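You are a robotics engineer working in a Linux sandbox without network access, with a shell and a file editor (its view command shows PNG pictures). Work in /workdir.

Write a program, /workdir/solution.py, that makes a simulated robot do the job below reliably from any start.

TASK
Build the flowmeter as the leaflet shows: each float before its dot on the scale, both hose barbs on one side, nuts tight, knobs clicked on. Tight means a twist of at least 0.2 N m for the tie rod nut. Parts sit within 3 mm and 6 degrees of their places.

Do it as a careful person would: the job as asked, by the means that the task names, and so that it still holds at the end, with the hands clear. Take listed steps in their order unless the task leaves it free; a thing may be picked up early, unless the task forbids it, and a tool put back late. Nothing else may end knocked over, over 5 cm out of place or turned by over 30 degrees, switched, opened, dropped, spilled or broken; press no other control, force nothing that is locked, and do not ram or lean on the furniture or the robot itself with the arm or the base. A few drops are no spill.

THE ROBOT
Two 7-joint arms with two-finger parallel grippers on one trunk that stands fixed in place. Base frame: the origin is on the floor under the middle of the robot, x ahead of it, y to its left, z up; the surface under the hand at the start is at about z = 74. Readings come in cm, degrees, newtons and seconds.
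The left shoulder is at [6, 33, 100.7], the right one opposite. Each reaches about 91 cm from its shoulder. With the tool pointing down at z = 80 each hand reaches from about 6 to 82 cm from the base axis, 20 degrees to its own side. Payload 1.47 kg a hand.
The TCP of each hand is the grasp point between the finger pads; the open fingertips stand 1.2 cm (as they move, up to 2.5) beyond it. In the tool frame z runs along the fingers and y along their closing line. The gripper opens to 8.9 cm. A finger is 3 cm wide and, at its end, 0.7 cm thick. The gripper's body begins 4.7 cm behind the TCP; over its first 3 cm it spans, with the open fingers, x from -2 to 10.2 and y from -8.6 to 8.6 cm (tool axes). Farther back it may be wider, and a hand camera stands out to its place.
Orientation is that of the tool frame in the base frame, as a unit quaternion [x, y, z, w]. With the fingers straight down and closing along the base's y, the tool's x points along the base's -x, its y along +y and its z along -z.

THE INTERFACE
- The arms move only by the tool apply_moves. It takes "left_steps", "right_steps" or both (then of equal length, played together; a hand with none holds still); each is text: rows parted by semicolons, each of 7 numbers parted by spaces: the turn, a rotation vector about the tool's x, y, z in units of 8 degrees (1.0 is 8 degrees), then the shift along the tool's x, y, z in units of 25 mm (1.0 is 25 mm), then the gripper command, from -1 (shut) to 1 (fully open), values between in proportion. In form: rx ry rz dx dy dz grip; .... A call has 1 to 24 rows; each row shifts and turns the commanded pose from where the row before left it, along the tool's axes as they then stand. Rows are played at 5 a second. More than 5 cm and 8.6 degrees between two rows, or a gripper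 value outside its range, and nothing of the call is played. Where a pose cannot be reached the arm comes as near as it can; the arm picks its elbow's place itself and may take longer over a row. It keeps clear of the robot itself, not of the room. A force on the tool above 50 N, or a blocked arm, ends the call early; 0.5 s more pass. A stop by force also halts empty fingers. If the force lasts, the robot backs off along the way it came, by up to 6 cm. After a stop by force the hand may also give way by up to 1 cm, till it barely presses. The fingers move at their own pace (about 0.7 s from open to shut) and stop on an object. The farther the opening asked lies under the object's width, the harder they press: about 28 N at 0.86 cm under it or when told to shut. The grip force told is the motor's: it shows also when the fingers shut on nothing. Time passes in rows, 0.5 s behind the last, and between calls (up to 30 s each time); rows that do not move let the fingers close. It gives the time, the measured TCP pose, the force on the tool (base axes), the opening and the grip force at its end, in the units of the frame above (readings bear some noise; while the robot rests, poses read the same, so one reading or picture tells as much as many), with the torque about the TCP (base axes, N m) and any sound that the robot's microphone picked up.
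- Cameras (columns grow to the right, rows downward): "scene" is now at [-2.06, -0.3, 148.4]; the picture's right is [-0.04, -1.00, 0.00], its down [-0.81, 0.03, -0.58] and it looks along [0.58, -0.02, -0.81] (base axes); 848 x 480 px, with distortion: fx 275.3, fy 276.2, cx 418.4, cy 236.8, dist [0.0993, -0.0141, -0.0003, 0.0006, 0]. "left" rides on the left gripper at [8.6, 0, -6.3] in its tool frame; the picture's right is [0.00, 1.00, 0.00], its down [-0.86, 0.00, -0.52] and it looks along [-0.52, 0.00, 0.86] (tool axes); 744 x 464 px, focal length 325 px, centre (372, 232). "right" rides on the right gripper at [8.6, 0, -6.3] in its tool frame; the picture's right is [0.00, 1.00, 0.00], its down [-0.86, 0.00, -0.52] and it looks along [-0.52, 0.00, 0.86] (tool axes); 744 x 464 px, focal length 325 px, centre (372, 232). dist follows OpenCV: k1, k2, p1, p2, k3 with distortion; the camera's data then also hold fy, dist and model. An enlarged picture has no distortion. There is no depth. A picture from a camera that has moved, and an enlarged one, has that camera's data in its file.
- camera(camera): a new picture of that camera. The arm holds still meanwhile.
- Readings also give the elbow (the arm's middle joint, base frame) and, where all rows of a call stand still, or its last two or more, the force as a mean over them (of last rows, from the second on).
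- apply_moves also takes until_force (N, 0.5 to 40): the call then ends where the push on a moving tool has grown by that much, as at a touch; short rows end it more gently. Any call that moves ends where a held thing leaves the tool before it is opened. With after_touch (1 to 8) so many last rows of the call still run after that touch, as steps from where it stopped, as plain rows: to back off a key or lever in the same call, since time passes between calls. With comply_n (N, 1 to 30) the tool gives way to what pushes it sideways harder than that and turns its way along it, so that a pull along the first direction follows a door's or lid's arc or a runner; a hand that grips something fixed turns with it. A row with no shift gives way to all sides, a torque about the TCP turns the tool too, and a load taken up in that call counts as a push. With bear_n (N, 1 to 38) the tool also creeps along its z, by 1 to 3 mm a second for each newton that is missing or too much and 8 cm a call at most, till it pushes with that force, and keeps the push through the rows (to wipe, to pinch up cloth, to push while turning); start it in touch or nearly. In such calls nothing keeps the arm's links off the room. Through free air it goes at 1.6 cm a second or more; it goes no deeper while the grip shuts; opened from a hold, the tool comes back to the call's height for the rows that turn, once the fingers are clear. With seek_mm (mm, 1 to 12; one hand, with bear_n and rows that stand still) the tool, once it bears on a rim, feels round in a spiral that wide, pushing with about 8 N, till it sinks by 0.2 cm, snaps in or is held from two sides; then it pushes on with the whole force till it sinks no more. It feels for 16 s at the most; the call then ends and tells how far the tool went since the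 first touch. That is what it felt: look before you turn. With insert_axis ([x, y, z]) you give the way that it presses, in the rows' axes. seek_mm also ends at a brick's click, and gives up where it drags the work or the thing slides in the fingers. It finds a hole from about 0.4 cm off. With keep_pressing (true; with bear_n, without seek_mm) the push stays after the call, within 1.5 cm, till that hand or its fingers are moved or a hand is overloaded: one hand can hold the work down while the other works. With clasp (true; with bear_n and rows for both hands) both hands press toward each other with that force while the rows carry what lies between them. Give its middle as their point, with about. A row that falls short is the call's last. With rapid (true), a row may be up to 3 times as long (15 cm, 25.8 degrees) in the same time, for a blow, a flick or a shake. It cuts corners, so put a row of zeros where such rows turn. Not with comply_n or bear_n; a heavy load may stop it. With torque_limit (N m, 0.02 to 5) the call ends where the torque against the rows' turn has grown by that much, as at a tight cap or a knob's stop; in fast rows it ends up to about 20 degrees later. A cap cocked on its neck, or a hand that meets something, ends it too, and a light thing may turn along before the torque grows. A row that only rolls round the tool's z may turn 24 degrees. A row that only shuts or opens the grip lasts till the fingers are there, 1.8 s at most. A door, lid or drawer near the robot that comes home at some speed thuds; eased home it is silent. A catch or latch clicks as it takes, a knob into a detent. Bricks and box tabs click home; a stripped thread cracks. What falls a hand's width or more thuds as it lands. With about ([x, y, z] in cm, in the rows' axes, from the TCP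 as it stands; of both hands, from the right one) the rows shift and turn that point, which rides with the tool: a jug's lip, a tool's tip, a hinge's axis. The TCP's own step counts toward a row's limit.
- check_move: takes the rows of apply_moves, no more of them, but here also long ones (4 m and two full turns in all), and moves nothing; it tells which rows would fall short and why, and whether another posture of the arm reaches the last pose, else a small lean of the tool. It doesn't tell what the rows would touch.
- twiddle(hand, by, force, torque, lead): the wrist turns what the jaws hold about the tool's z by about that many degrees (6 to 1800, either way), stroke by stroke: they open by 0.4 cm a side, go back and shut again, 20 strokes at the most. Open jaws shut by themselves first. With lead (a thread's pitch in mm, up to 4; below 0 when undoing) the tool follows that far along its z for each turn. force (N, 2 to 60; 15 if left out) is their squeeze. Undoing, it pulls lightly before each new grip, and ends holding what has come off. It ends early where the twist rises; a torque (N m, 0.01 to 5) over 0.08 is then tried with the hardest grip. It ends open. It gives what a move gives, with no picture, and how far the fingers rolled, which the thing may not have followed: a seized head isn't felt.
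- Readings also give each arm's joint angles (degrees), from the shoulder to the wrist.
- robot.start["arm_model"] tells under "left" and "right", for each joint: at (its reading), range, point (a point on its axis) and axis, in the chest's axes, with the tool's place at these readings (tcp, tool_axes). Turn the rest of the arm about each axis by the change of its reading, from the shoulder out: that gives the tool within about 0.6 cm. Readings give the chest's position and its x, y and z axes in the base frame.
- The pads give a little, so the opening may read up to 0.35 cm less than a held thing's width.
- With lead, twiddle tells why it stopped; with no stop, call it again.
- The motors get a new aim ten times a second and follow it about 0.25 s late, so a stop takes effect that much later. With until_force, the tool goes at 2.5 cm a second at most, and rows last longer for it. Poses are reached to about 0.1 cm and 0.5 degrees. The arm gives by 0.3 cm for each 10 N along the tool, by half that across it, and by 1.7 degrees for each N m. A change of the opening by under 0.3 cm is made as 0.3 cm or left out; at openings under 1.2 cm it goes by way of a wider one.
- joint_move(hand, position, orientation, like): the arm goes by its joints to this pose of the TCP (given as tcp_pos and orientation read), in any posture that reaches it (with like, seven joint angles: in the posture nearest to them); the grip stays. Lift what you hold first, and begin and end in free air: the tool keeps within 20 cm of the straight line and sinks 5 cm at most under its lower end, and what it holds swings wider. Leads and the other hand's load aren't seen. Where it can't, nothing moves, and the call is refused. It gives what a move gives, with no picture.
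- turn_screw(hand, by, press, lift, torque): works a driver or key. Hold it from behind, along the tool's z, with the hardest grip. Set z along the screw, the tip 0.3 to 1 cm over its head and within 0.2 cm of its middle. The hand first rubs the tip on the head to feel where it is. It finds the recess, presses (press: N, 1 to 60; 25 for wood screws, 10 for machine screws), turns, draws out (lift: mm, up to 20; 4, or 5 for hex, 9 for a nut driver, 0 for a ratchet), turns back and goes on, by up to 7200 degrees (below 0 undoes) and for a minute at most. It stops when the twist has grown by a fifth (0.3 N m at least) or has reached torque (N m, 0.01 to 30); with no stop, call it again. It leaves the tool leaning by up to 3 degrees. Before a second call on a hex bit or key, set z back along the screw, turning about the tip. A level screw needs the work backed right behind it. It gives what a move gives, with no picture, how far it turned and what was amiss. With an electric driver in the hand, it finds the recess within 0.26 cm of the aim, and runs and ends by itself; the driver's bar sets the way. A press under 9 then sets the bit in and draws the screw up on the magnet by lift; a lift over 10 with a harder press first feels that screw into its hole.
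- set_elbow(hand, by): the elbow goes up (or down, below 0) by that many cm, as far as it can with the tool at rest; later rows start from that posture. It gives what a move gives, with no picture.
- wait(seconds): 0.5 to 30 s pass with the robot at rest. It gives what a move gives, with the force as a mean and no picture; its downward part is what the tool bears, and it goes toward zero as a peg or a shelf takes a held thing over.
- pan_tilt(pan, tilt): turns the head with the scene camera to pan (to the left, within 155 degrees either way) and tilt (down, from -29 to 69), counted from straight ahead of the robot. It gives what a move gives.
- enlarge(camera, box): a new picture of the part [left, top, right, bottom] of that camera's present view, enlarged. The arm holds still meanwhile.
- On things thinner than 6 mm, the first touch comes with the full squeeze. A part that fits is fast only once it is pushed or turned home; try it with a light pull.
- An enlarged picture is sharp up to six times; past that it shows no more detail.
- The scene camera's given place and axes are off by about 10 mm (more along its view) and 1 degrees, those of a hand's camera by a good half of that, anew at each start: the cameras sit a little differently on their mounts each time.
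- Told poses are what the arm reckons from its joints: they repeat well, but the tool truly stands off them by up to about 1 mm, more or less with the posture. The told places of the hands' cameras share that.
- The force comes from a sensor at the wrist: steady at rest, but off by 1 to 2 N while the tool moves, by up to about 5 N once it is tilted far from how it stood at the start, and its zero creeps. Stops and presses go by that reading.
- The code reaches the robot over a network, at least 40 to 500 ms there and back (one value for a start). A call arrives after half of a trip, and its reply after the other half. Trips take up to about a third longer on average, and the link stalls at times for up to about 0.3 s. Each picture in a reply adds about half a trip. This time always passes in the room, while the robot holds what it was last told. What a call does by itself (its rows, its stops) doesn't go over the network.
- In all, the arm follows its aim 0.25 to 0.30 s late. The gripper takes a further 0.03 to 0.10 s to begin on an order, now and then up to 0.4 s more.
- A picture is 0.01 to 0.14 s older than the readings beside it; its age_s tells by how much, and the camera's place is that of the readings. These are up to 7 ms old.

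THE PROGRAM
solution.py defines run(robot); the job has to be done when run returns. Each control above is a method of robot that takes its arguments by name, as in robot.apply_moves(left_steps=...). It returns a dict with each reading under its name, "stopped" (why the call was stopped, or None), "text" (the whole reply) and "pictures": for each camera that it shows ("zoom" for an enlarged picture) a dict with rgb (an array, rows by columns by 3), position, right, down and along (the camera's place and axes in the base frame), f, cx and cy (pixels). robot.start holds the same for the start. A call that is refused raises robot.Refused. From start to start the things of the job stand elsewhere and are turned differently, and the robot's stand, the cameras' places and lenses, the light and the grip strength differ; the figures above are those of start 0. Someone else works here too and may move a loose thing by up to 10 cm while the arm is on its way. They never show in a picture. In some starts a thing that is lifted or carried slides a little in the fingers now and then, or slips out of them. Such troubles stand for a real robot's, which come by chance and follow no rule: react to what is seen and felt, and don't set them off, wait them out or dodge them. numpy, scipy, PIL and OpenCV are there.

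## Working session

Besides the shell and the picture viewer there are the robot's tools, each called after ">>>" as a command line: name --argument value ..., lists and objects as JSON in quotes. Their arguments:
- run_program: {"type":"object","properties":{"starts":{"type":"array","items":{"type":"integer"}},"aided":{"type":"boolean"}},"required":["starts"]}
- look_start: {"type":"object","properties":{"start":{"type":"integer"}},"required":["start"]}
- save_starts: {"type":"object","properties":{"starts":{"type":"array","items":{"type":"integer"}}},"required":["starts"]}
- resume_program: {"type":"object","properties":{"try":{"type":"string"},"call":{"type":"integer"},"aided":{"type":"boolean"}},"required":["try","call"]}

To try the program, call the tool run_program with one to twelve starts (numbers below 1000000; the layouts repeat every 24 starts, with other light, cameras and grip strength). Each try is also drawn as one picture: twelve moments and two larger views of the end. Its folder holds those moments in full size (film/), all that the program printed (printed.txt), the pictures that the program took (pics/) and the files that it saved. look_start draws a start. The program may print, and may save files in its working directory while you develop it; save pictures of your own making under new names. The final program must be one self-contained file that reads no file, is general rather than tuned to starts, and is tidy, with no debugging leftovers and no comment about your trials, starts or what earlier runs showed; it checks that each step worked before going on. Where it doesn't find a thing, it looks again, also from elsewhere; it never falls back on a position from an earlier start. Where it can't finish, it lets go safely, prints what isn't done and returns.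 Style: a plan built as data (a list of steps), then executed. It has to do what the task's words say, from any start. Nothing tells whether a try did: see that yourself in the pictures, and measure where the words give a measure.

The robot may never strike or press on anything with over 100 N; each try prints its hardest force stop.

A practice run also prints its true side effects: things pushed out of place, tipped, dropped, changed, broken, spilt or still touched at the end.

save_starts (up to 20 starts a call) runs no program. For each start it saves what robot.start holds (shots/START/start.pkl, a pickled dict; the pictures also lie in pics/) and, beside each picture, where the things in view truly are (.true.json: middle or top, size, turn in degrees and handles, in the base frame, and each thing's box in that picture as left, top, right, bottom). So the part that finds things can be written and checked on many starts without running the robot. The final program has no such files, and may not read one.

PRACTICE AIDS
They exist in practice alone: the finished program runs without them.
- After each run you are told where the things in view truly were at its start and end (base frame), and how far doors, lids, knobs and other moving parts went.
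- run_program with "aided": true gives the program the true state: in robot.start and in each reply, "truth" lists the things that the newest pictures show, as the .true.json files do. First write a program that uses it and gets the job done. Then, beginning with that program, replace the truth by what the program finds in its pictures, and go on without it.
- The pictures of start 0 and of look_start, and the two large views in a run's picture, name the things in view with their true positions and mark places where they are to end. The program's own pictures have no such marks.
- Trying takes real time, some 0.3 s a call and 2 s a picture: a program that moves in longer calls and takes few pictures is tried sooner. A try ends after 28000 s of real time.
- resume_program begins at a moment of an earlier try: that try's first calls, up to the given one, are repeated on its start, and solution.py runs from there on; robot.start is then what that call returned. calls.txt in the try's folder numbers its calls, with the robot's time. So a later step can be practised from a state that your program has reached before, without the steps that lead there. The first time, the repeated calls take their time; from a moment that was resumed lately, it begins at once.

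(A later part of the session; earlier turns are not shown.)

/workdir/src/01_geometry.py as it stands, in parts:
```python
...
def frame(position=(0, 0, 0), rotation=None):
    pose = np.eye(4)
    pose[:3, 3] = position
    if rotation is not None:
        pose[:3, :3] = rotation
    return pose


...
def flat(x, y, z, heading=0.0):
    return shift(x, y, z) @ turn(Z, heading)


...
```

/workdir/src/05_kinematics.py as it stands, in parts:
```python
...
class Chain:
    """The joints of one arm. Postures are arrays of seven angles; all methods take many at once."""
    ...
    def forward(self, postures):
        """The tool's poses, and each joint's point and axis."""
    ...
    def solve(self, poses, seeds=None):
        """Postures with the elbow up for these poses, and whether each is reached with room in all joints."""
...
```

View /workdir/start0/pics/000_scene.png

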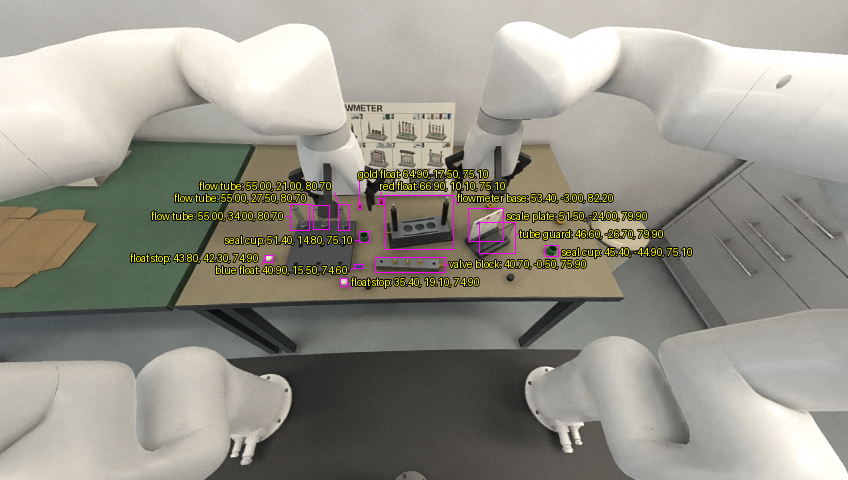

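```bash
cd /workdir; ls runs; ls runs/004_start1/pics runs/010*/pics | head -80; cat dev/geo4.py; cat dev/col.py | head -60; cat dev/fing4.py; cat shots/0/pics/000_scene.true.json | head -60; cat mont.py
```

```text
003_start0
004_start1
004_start10
004_start15
004_start16
004_start17
004_start18
004_start2
004_start21
004_start23
004_start3
004_start4
004_start7
005_start0
006_start0
007_start3
008_start3
009_start3
010_start3
011_start3
runs/004_start1/pics:
000_left.json
000_left.png
000_right.json
000_right.png
000_scene.json
000_scene.png
002_zoom.json
002_zoom.png
003_zoom.json
003_zoom.png

runs/010_start3/pics:
189_zoom.json
189_zoom.png
191_zoom.json
191_zoom.png
193_zoom.json
193_zoom.png
195_zoom.json
195_zoom.png
208_zoom.json
208_zoom.png
214_zoom.json
214_zoom.png
224_zoom.json
224_zoom.png
236_zoom.json
236_zoom.png
260_zoom.json
260_zoom.png
272_zoom.json
272_zoom.png
279_zoom.json
279_zoom.png
294_zoom.json
294_zoom.png
306_zoom.json
306_zoom.png
312_zoom.json
312_zoom.png
317_zoom.json
317_zoom.png
320_zoom.json
320_zoom.png
323_zoom.json
323_zoom.png
326_zoom.json
326_zoom.png
328_zoom.json
328_zoom.png
339_zoom.json
339_zoom.png
346_zoom.json
346_zoom.png
374_zoom.json
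374_zoom.png
397_zoom.json
397_zoom.png
398_zoom.json
398_zoom.png
exec(open('/workdir/dev/common.py').read())
MOUNT=frame((8.6,0,-6.3),np.column_stack([Y,unit([-.856,0,-.517]),unit([-.517,0,.856])]))
def tool(st,h): return frame(st[h+'_tcp_pos'],Rotation.from_quat(st[h+'_orientation']).as_matrix())
CAL=pickle.load(open('tmp/fcal.pkl','rb'))[0]; CAL[3,'left']=np.array([-.176,.62,-.31,.47,.36,.15])
_l={}
def V(run,i,n=3):
    if run not in _l: _l[run]=pickle.load(open(glob.glob(f'runs/{run:03d}_start*/log.pkl')[0],'rb'))
    e=_l[run][i]
    if 'P' not in e: e['P']=Picture(e['pic'])
    v=View(e['P'],e['P'].told@nudge(CAL[n,e['cam']])); v.tool=e['P'].told@inverse(MOUNT); v.w=e['state'][e['cam']+'_width']; return v
def multi(vs,sf,G,pose,fixed=(),pv=(.07,.07,.07,.1,.1,.1),sp=(1,1,.01,.01,.01,2),reaches=(8,6,4,3,3,2.5,2),gs=.15):
    it=lambda x:[(v,sf,(pose[k] if isinstance(pose,list) else pose)@nudge(x[:6])@nudge(x[6+6*k:12+6*k])) for k,v in enumerate(vs)]
    G,x=geofit(it,G,np.zeros(6+6*len(vs)),list(sp)+list(pv)*len(vs),fixed,reaches,gs)
    print(x[:6],'views',np.abs(x[6:].reshape(-1,6)).max(0),[round(v.support(s(G),p)[0],2) for v,s,p in it(x)])
    return G,[draw(v,[(s(G),p)]) for v,s,p in it(x)]
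for k in CAL: CAL[k]=CAL[k]+[0,-.031,.051,0,0,0]
exec(open('/workdir/dev/geo4.py').read())
import collections
D=collections.defaultdict(list); tabs=[]
def feat(rgb):
    l=np.log(np.asarray(rgb,float)+8); return np.stack([l[...,0]-l[...,1],l[...,1]-l[...,2],l.mean(-1)],-1)
for n in range(24):
    S=pickle.load(open(f'shots/{n}/start.pkl','rb'))
    for cam in('left','right','scene'):
        rgb=S['pictures'][cam]['rgb']; F=feat(rgb); t=json.load(open(f'shots/{n}/pics/000_{cam}.true.json')); t=t['things'] if isinstance(t,dict) else t
        ring=[]
        for x in t:
            if max(x['size'])<3 and x.get('box'):
                l,u,r,b=map(int,x['box']); 
                if l>10 and u>10 and r<rgb.shape[1]-10 and b<rgb.shape[0]-10: ring+=[F[u-8,l-8],F[b+8,r+8],F[u-8,r+8],F[b+8,l-8]]
        if len(ring)<8: continue
        T=np.median(ring,0); tabs.append(T); D['table']+=list(np.array(ring)-T)
        if cam=='scene': continue
        for x in t:
            if not x.get('box'): continue
            l,u,r,b=x['box']; c=(int((u+b)/2),int((l+r)/2))
            if 3<c[0]<460 and 3<c[1]<740 and max(x['size'])<3: D[x['name']]+=list(F[c[0]-2:c[0]+3:2,c[1]-2:c[1]+3:2].reshape(-1,3)-T)
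print('table abs',np.percentile(tabs,[0,10,50,90,100],axis=0).T)
for k,v in D.items(): print(k,len(v),'\n',np.percentile(v,[10,25,50,75,90],axis=0).T)
for run in (10,7):
  for i in (0,1,2,3,4,5,6,15,16,17,18,22):
    v=V(run,i); F=feat(v.picture.rgb).reshape(-1,3); m=(abs(F[:,0]-.16)<.06)&(abs(F[:,1]-.28)<.08); print(run,i,round(m.mean(),2),np.median(F[m],0))
exec(open('/workdir/dev/fing.py').read().split("keys=sorted")[0])
MOUNT=frame((8.6,0,-6.3),np.column_stack([Y,unit([-.856,0,-.517]),unit([-.517,0,.856])]))
keys=sorted({d[0] for d in data}); cal,G=pickle.load(open('tmp/fcal.pkl','rb')); x=[]
for k in keys:
    _,P,T,w=[d for d in data if d[0]==k][0]
    f=fit([View(P,MOUNT)],fing(w)(G),np.eye(4),[1.2,1.2,1.5,0,0,0],pivot=MOUNT)
    E=inverse(MOUNT)@inverse(f.pose)@MOUNT; x+=list(E[:3,3])+[0,0,0]
it=lambda x:[(View(P,MOUNT@nudge(x[6*keys.index(k):][:6])),fing(w),np.eye(4)) for k,P,T,w in data]
G,x=geofit(it,G,x,[.7,.7,.7,1,1,1]*len(keys),reaches=(6,4,3,3,2,2))
for k,r in zip(keys,x.reshape(-1,6)): print(k,r)
print(x.reshape(-1,6).mean(0),x.reshape(-1,6).std(0))
pickle.dump((dict(zip(keys,x.reshape(-1,6))),G),open('tmp/fcal.pkl','wb'))
for k,P,T,w in data:
    if k not in((3,'right'),(3,'left'),(0,'left')): continue
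    x0=x.reshape(-1,6)[keys.index(k)]
    y=align(lambda x:[(View(P,MOUNT@nudge(x)),fing(w)(G),np.eye(4))],[.7,.7,1,1,1,1],(4,3,2,2),x0)
    print(k,w,round(P.f),y-x0)
{"time_s": 0.0, "things": [{"name": "flowmeter base", "centre": [53.4, -3.0, 82.2], "size": [22.0, 10.0, 16.5], "yaw": 98.0, "tilt": 0, "foot_top_z": [74.0, 90.5], "box": [385, 195, 453, 249]}, {"name": "seal cup", "centre": [51.4, 14.8, 75.1], "size": [2.8, 2.8, 2.3], "yaw": 8.0, "tilt": 0, "foot_top_z": [74.0, 76.3], "box": [359, 231, 369, 242]}, {"name": "flow tube", "centre": [55.0, 34.0, 80.7], "size": [2.0, 2.0, 10.5], "yaw": -90.0, "tilt": 0, "foot_top_z": [75.5, 86.0], "box": [290, 204, 309, 230]}, {"name": "blue float", "centre": [40.9, 15.5, 74.6], "size": [1.2, 1.2, 2.2], "yaw": 176.0, "tilt": 90, "foot_top_z": [73.8, 75.3], "box": [354, 264, 363, 268]}, {"name": "float stop", "centre": [43.8, 42.3, 74.9], "size": [2.0, 2.0, 1.8], "yaw": 173.0, "tilt": 0, "foot_top_z": [74.0, 75.8], "box": [265, 255, 273, 262]}, {"name": "seal cup", "centre": [45.4, -44.9, 75.1], "size": [2.8, 2.8, 2.3], "yaw": -74.0, "tilt": 0, "foot_top_z": [74.0, 76.3], "box": [545, 245, 558, 256]}, {"name": "flow tube", "centre": [55.0, 27.5, 80.7], "size": [2.0, 2.0, 10.5], "yaw": -90.0, "tilt": 0, "foot_top_z": [75.5, 86.0], "box": [313, 205, 329, 229]}, {"name": "red float", "centre": [66.9, 10.1, 75.1], "size": [1.2, 1.2, 2.2], "yaw": 125.0, "tilt": 0, "foot_top_z": [74.0, 76.2], "box": [379, 198, 383, 204]}, {"name": "float stop", "centre": [35.4, 19.1, 74.9], "size": [2.0, 2.0, 1.8], "yaw": -151.0, "tilt": 0, "foot_top_z": [74.0, 75.8], "box": [340, 278, 347, 286]}, {"name": "seal cup", "centre": [74.4, -32.5, 75.1], "size": [2.8, 2.8, 2.3], "yaw": -170.0, "tilt": 0, "foot_top_z": [74.0, 76.3]}, {"name": "flow tube", "centre":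 [55.0, 21.0, 80.7], "size": [2.0, 2.0, 10.5], "yaw": -90.0, "tilt": 0, "foot_top_z": [75.5, 86.0], "box": [338, 204, 349, 230]}, {"name": "gold float", "centre": [64.9, 17.5, 75.1], "size": [1.2, 1.2, 2.2], "yaw": 0.0, "tilt": 0, "foot_top_z": [74.0, 76.2], "box": [358, 203, 361, 209]}, {"name": "float stop", "centre": [63.9, 28.5, 74.9], "size": [2.0, 2.0, 1.8], "yaw": -160.0, "tilt": 0, "foot_top_z": [74.0, 75.8]}, {"name": "scale plate", "centre": [51.5, -24.0, 79.9], "size": [11.0, 0.4, 10.6], "yaw": -61.0, "tilt": 0, "foot_top_z": [74.6, 85.2], "box": [468, 208, 503, 241]}, {"name": "tube guard", "centre": [46.6, -26.7, 79.9], "size": [11.0, 0.4, 10.6], "yaw": -61.0, "tilt": 0, "foot_top_z": [74.6, 85.2], "box": [479, 222, 515, 253]}, {"name": "valve block", "centre": [40.7, -0.5, 75.9], "size": [21.0, 3.2, 3.8], "yaw": -94.0, "tilt": 0, "foot_top_z": [74.0, 77.8], "box": [375, 257, 445, 272]}]}import sys
from PIL import Image, ImageDraw
def mont(files,out,cols=2,w=None,labels=None):
    ims=[Image.open(f).convert('RGB') if isinstance(f,str) else Image.fromarray(f) for f in files]
    if w: ims=[i.resize((w,int(i.height*w/i.width)),Image.LANCZOS) for i in ims]
    W=max(i.width for i in ims);H=max(i.height for i in ims)
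    rows=(len(ims)+cols-1)//cols
    M=Image.new('RGB',(W*cols,H*rows))
    d=ImageDraw.Draw(M)
    for k,i in enumerate(ims):
        M.paste(i,((k%cols)*W,(k//cols)*H))
        lab=labels[k] if labels else (files[k][-32:] if isinstance(files[k],str) else str(k))
        d.text(((k%cols)*W+3,(k//cols)*H+3),lab,fill=(255,0,255))
    M.save(out)
if __name__=='__main__':
    mont(sys.argv[4:],sys.argv[1],int(sys.argv[2]),int(sys.argv[3]) or None)
```

```bash
cd /workdir; python mont.py tmp/m.png 2 0 runs/004_start1/pics/00[23]_zoom.png runs/004_start16/pics/00[23]_zoom.png runs/004_start21/pics/00[23]_zoom.png; cat runs/004_start1/pics/002_zoom.json; cat runs/004_start1/calls.txt; cat dev/e2.py; cat runs/004_start1/printed.txt | head -30; ls runs/004_start1
```

```text
{"position": [-2.17, -0.67, 148.31], "right": [-0.0824, -0.9966, 0.0], "down": [-0.8175, 0.0676, -0.5719], "along": [0.57, -0.0471, -0.8203], "f": 1339.1, "cx": 523.1, "cy": 595.3, "age_s": 0.116}1 1.6 s apply_moves
2 1.8 s enlarge
3 2.1 s enlarge
def run(robot):
    d=Dev(robot)
    d.go('right',[35,-45,105],down())
    L='left'
    c=robot.start['pictures']['scene']
    def shot(name,size=24,back=7):
        p,R=d.pose(L); P=p-R[:,2]*back-c['position']
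        x,y=P@c['right']/(P@c['along']),P@c['down']/(P@c['along'])
        u,v=c['cx']+c['f']*x,c['cy']+c['f']*y; hh=max(40,size/2*c['f']/(P@c['along']))
        d.pic('scene',[u-hh*848/480,v-hh,u+hh*848/480,v+hh],name)
    P=np.array([42,0,100.])
    v=P+[4,0,5]-c['position']; v/=np.linalg.norm(v)
    z=np.cross([0,1,0],v); z/=np.linalg.norm(z)
    if z[2]>0: z=-z
    x=-v; R=np.column_stack([x,np.cross(z,x),z])
    print(R)
    d.go(L,P,R)
    for w in (8.87,4,2,0):
        d.grip(L,w); d.brief(L); shot('front%g'%w); d.pic(L,name='own%g'%w)
    d.go(L,P,R@rz(-90)); d.brief(L)
    shot('side0'); d.grip(L,3); shot('side3')
    d.go(L,P,R@rz(-180)); d.brief(L); shot('back3')
    d.go(L,P,R@rz(-90))
    d.go(L,[40,0,100],down())
    d.go(L,[31,5,100],down())
    for w in (8.87,6,4,3,2,1.2,0):
        d.go(L,[31,5,78],down(),w=w); d.grip(L,w)
        d.go(L,[31,5,74.5],None,step=0.2,until_force=4); d.brief(L,'touch')
        d.upd(robot.wait(seconds=0.5)); d.brief(L,'   ')
    d.by(L,[0,0,5])
    d.save()
calls.txt
film
film.png
pics
printed.txt
solution.py
```

View /workdir/tmp/m.png

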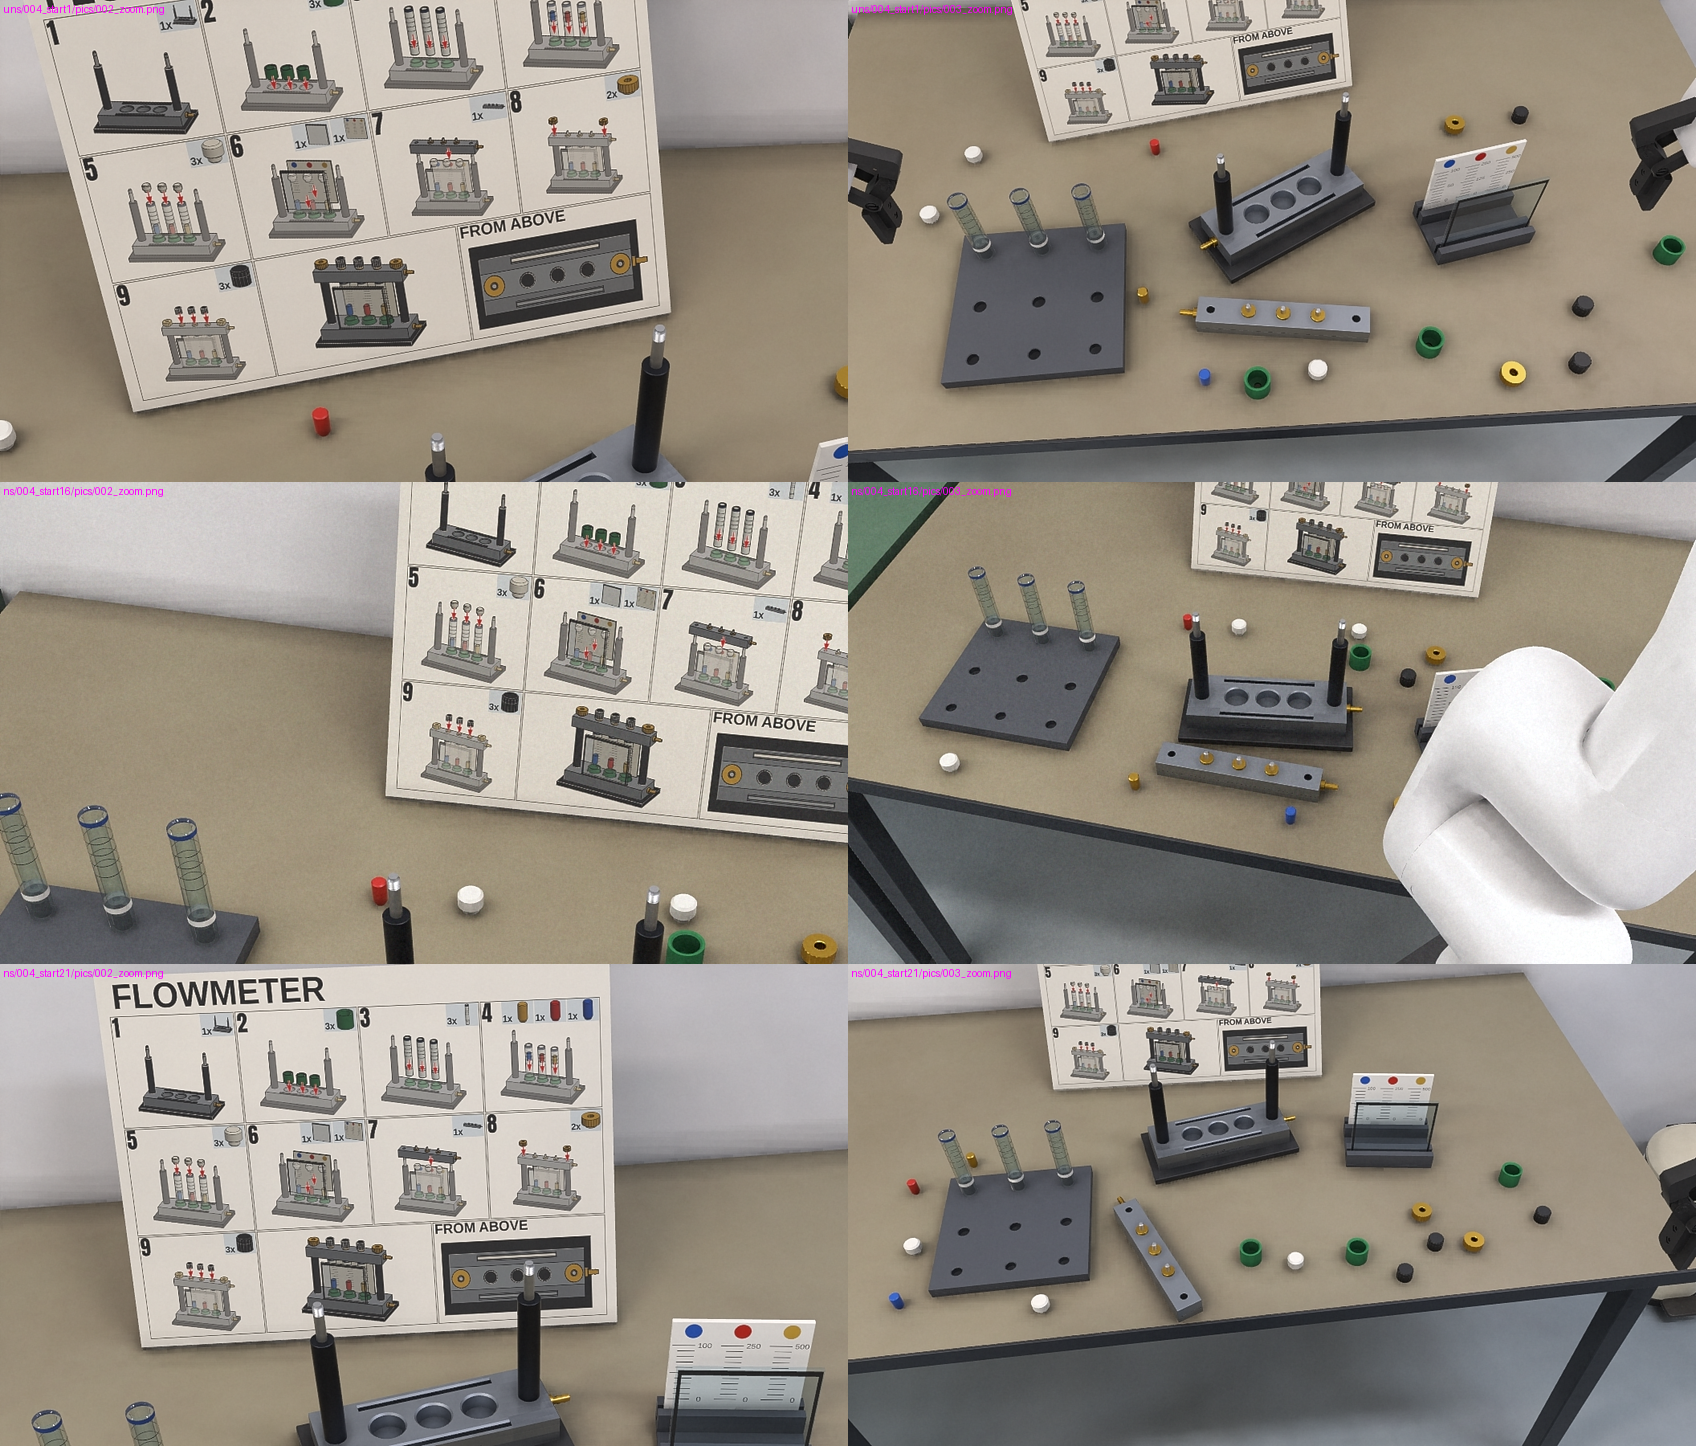

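```bash
cd /workdir; python mont.py tmp/m.png 3 560 shots/{1,16,21}/pics/000_left.png shots/{1,16,21}/pics/000_right.png; grep -h err runs/0*/printed.txt | head -30; cat dev/e5.py | head -40; cut -c1-260 runs/008_start3/printed.txt | head -40; python - <<'E'
exec(open('dev/common.py').read())
S=pickle.load(open('shots/0/start.pkl','rb'))
c=Chain(S['arm_model']['left'],frame(S['chest position'],np.array(S['chest axes']).T))
q,ok=c.solve(flat(55,33,80,180)@FINGERS_DOWN); print(q,ok); p,pts,ax=c.forward(q); print(pts,ax,p)
print([k for k in S])
E
```

```text
  err [0.04 0.04 0.06] 0.16
  err [ 0.04 -0.08 -0.04] 0.16
  err [ 0.03  0.03 -0.04] 0.11
  err [-0.05 -0.03  0.04] 0.36
  err [-0.02  0.07 -0.06] 0.36
  err [-0.03 -0.08  0.03] 0.5
  err [ 0.03 -0.07  0.06] 0.43
  err [-0.05  0.    0.  ] 0.43
  err [0.1  0.01 0.01] 0.43
  err [0.05 0.07 0.11] 0.2
  err [-0.04  0.03 -0.12] 0.16
  err [-0.04 -0.09  0.03] 0.65
def run(robot):
    d=Dev(robot); L='left'
    d.go('right',[40,-45,105],down())
    d.jm(L,[35,15,102],down(180)); R=down(180); B=np.array([53.62,1.85,74])
    d.fetch(L,[25.02,11.67,74+1.5+2.49],R,4.5)
    d.go(L,B+[0,0,28],R); d.fine(L,B+[0,0,3.35+.5+4],R,True); d.near(L,'cup',7)
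    d.probe(L,22); d.grip(L,3.5); d.push(L,2); d.near(L,'cupin',7); d.tr('cup')
    d.go(L,B+[0,0,28],R)
    d.fetch(L,[50.85,32.42,86],down(270),4,106)
    d.near(L,'tube',10)
    d.go(L,B+[0,0,32],R); d.fine(L,B+[0,0,4.2+.6+10.5],R,True); d.near(L,'tube',12)
    d.probe(L,24); d.grip(L,3.5); d.push(L,4); d.near(L,'tubein',7); d.tr('tube')
    d.fetch(L,[36.0,12.14,74+1.4+2.5],R,3)
    d.go(L,B+[0,0,28],R); d.fine(L,B+[0,0,12.8+.5+3.9],R,True); d.near(L,'float',5)
    d.probe(L,10,lim=6); d.grip(L,2.2); d.b(L); d.push(L,2); d.near(L,'floatin',7); d.tr('blue')
    d.fetch(L,[40.75,3.03,74+.85+2.5],R,3.5)
    d.go(L,B+[0,0,28],R); d.fine(L,B+[0,0,12.8+.5+3.35],R,True); d.near(L,'stop',5)
    d.probe(L,18); d.grip(L,3); d.b(L); d.push(L,2); d.near(L,'stopin',7); d.tr('stop')
    d.go(L,B+[0,0,28],R)
    d.save()
jm [ 25.  -9.   0. 118.   0.  71.  25.] [ True] [23.3, -9.1, 1.4, 117.9, 0.2, 71.4, 24.5] dt 4.6 [-0.01 -0.02 -0.01] []
[32.2, -28.7, 10.0, 138.1, 4.7, 70.2, 39.5] [[ 44. -28.   0. 138.   0.  70.  44.]] [ 0.    0.   -0.07]
[48.7, -28.4, -4.3, 138.0, -1.9, 70.2, -44.5] [[ 44. -28.   0. 138.   0.  70. -46.]] [ 0.   -0.02  0.08]
[2.5, -9.2, 10.0, 123.7, -20.4, 64.2, 91.7] [[ 13.  -9.   0. 123. -22.  65.  93.]] [-0.08  0.18 -0.07]
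[23.0, -12.6, 27.7, 134.3, -26.4, 40.8, 68.8] [[ 50. -11.   2. 134. -35.  43.  75.]] [-0.05 -0.03 -0.01]
[21.3, 36.1, 14.0, 61.3, -22.7, 97.1, -46.6] [[ 31.  36.  -2.  62. -14.  96. -51.]] [ 0.03 -0.01  0.14]
[19.1, 10.3, 7.5, 99.1, -1.4, 70.4, 27.1] [[26. 10.  0. 99. -0. 71. 26.]] [-0.02 -0.08 -0.03]
open t32 [53.59, 9.86, 86.55] F [0.0, 0.4, 0.0] M [-0.05, 0.01, 0.0] w 4.0 gf 0.1 
shut t35 [53.58, 9.83, 86.55] F [0.0, -0.8, 0.2] M [0.13, 0.0, 0.08] w 1.79 gf 27.8 
short left [53.6  9.8 87. ] [53.58  9.83 86.55] []
lift t38 [53.58, 9.83, 86.55] F [3.5, -1.9, -7.5] M [-0.23, -0.04, -0.05] w 1.79 gf 27.7 
short left [53.6  9.8 87. ] [53.4   9.87 86.56] []
lift t41 [53.38, 9.87, 86.56] F [1.8, -2.4, -12.2] M [-0.11, -0.06, 0.19] w 1.79 gf 27.7 
lift t44 [53.31, 9.79, 86.72] F [0.4, -3.9, -15.7] M [-0.05, -0.06, 0.11] w 1.79 gf 27.7 
lift t47 [53.21, 9.81, 86.94] F [-0.1, -3.4, -16.4] M [0.12, -0.07, 0.05] w 1.79 gf 27.7 
[('flowmeter base', [53.4, 1.4, 82.4], -89.0, 1)]
short left [53.2  9.8 85.3] [53.67 10.13 86.58] []
down t52 [53.68, 10.13, 86.58] F [-5.6, 5.4, -1.7] M [0.29, 0.07, 0.09] w 1.79 gf 27.7 
short left [52.7 12.1 86.6] [52.74 11.18 86.62] []
drag t54 [52.74, 11.18, 86.62] F [3.2, -8.9, -7.7] M [-0.03, -0.07, 0.11] w 1.79 gf 27.7 
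drag t56 [51.84, 13.05, 86.68] F [3.1, -10.8, -5.8] M [0.05, -0.01, -0.04] w 1.79 gf 27.9 
drag t58 [50.91, 15.12, 86.72] F [4.4, -9.2, -10.5] M [0.0, 0.02, 0.04] w 1.77 gf 27.9 
[('flowmeter base', [52.6, 6.8, 82.2], -79.0, 0)]
turn t61 [50.94, 15.17, 86.75] F [4.5, -8.6, -6.2] M [-0.3, -0.08, 0.17] w 1.79 gf 27.4 
[('flowmeter base', [52.6, 6.8, 82.2], -79.0, 0)]
short left [50.9 15.2 98.8] [50.81 15.73 98.56] []
[('flowmeter base', [52.6, 6.8, 82.2], -79.0, 0)]
[[  0.03   18.282   0.003 123.662   0.004  38.055   0.015]] [ True]
[[[  6.007  33.002 100.7  ]
  [  6.007  33.002 100.7  ]
  [ 15.201  33.    128.526]
  [ 20.18   33.001 126.873]
  [ 47.397  32.989 104.676]
  [ 47.397  32.989 104.676]
  [ 54.996  32.996  94.98 ]]] [[[ 0.     0.    -1.   ]
  [ 0.     1.     0.   ]
  [-0.314  0.    -0.949]
  [ 0.     1.    -0.   ]
  [-0.616  0.     0.787]
  [ 0.     1.    -0.   ]
  [ 0.    -0.     1.   ]]] [[[ 1.  0.  0. 55.]
  [ 0. -1.  0. 33.]
  [ 0. -0. -1. 80.]
  [ 0.  0.  0.  1.]]]
['stopped', 'text', 'time_s', 'left_tcp_pos', 'left_orientation', 'left_force', 'left_moment', 'left_width', 'left_gripper_force', 'left_joint angles', 'left_elbow', 'right_tcp_pos', 'right_orientation', 'right_force', 'right_moment', 'right_width', 'right_gripper_force', 'right_joint angles', 'right_elbow', 'chest position', 'chest axes', 'head pan, tilt', 'pictures', 'arm_model']
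```

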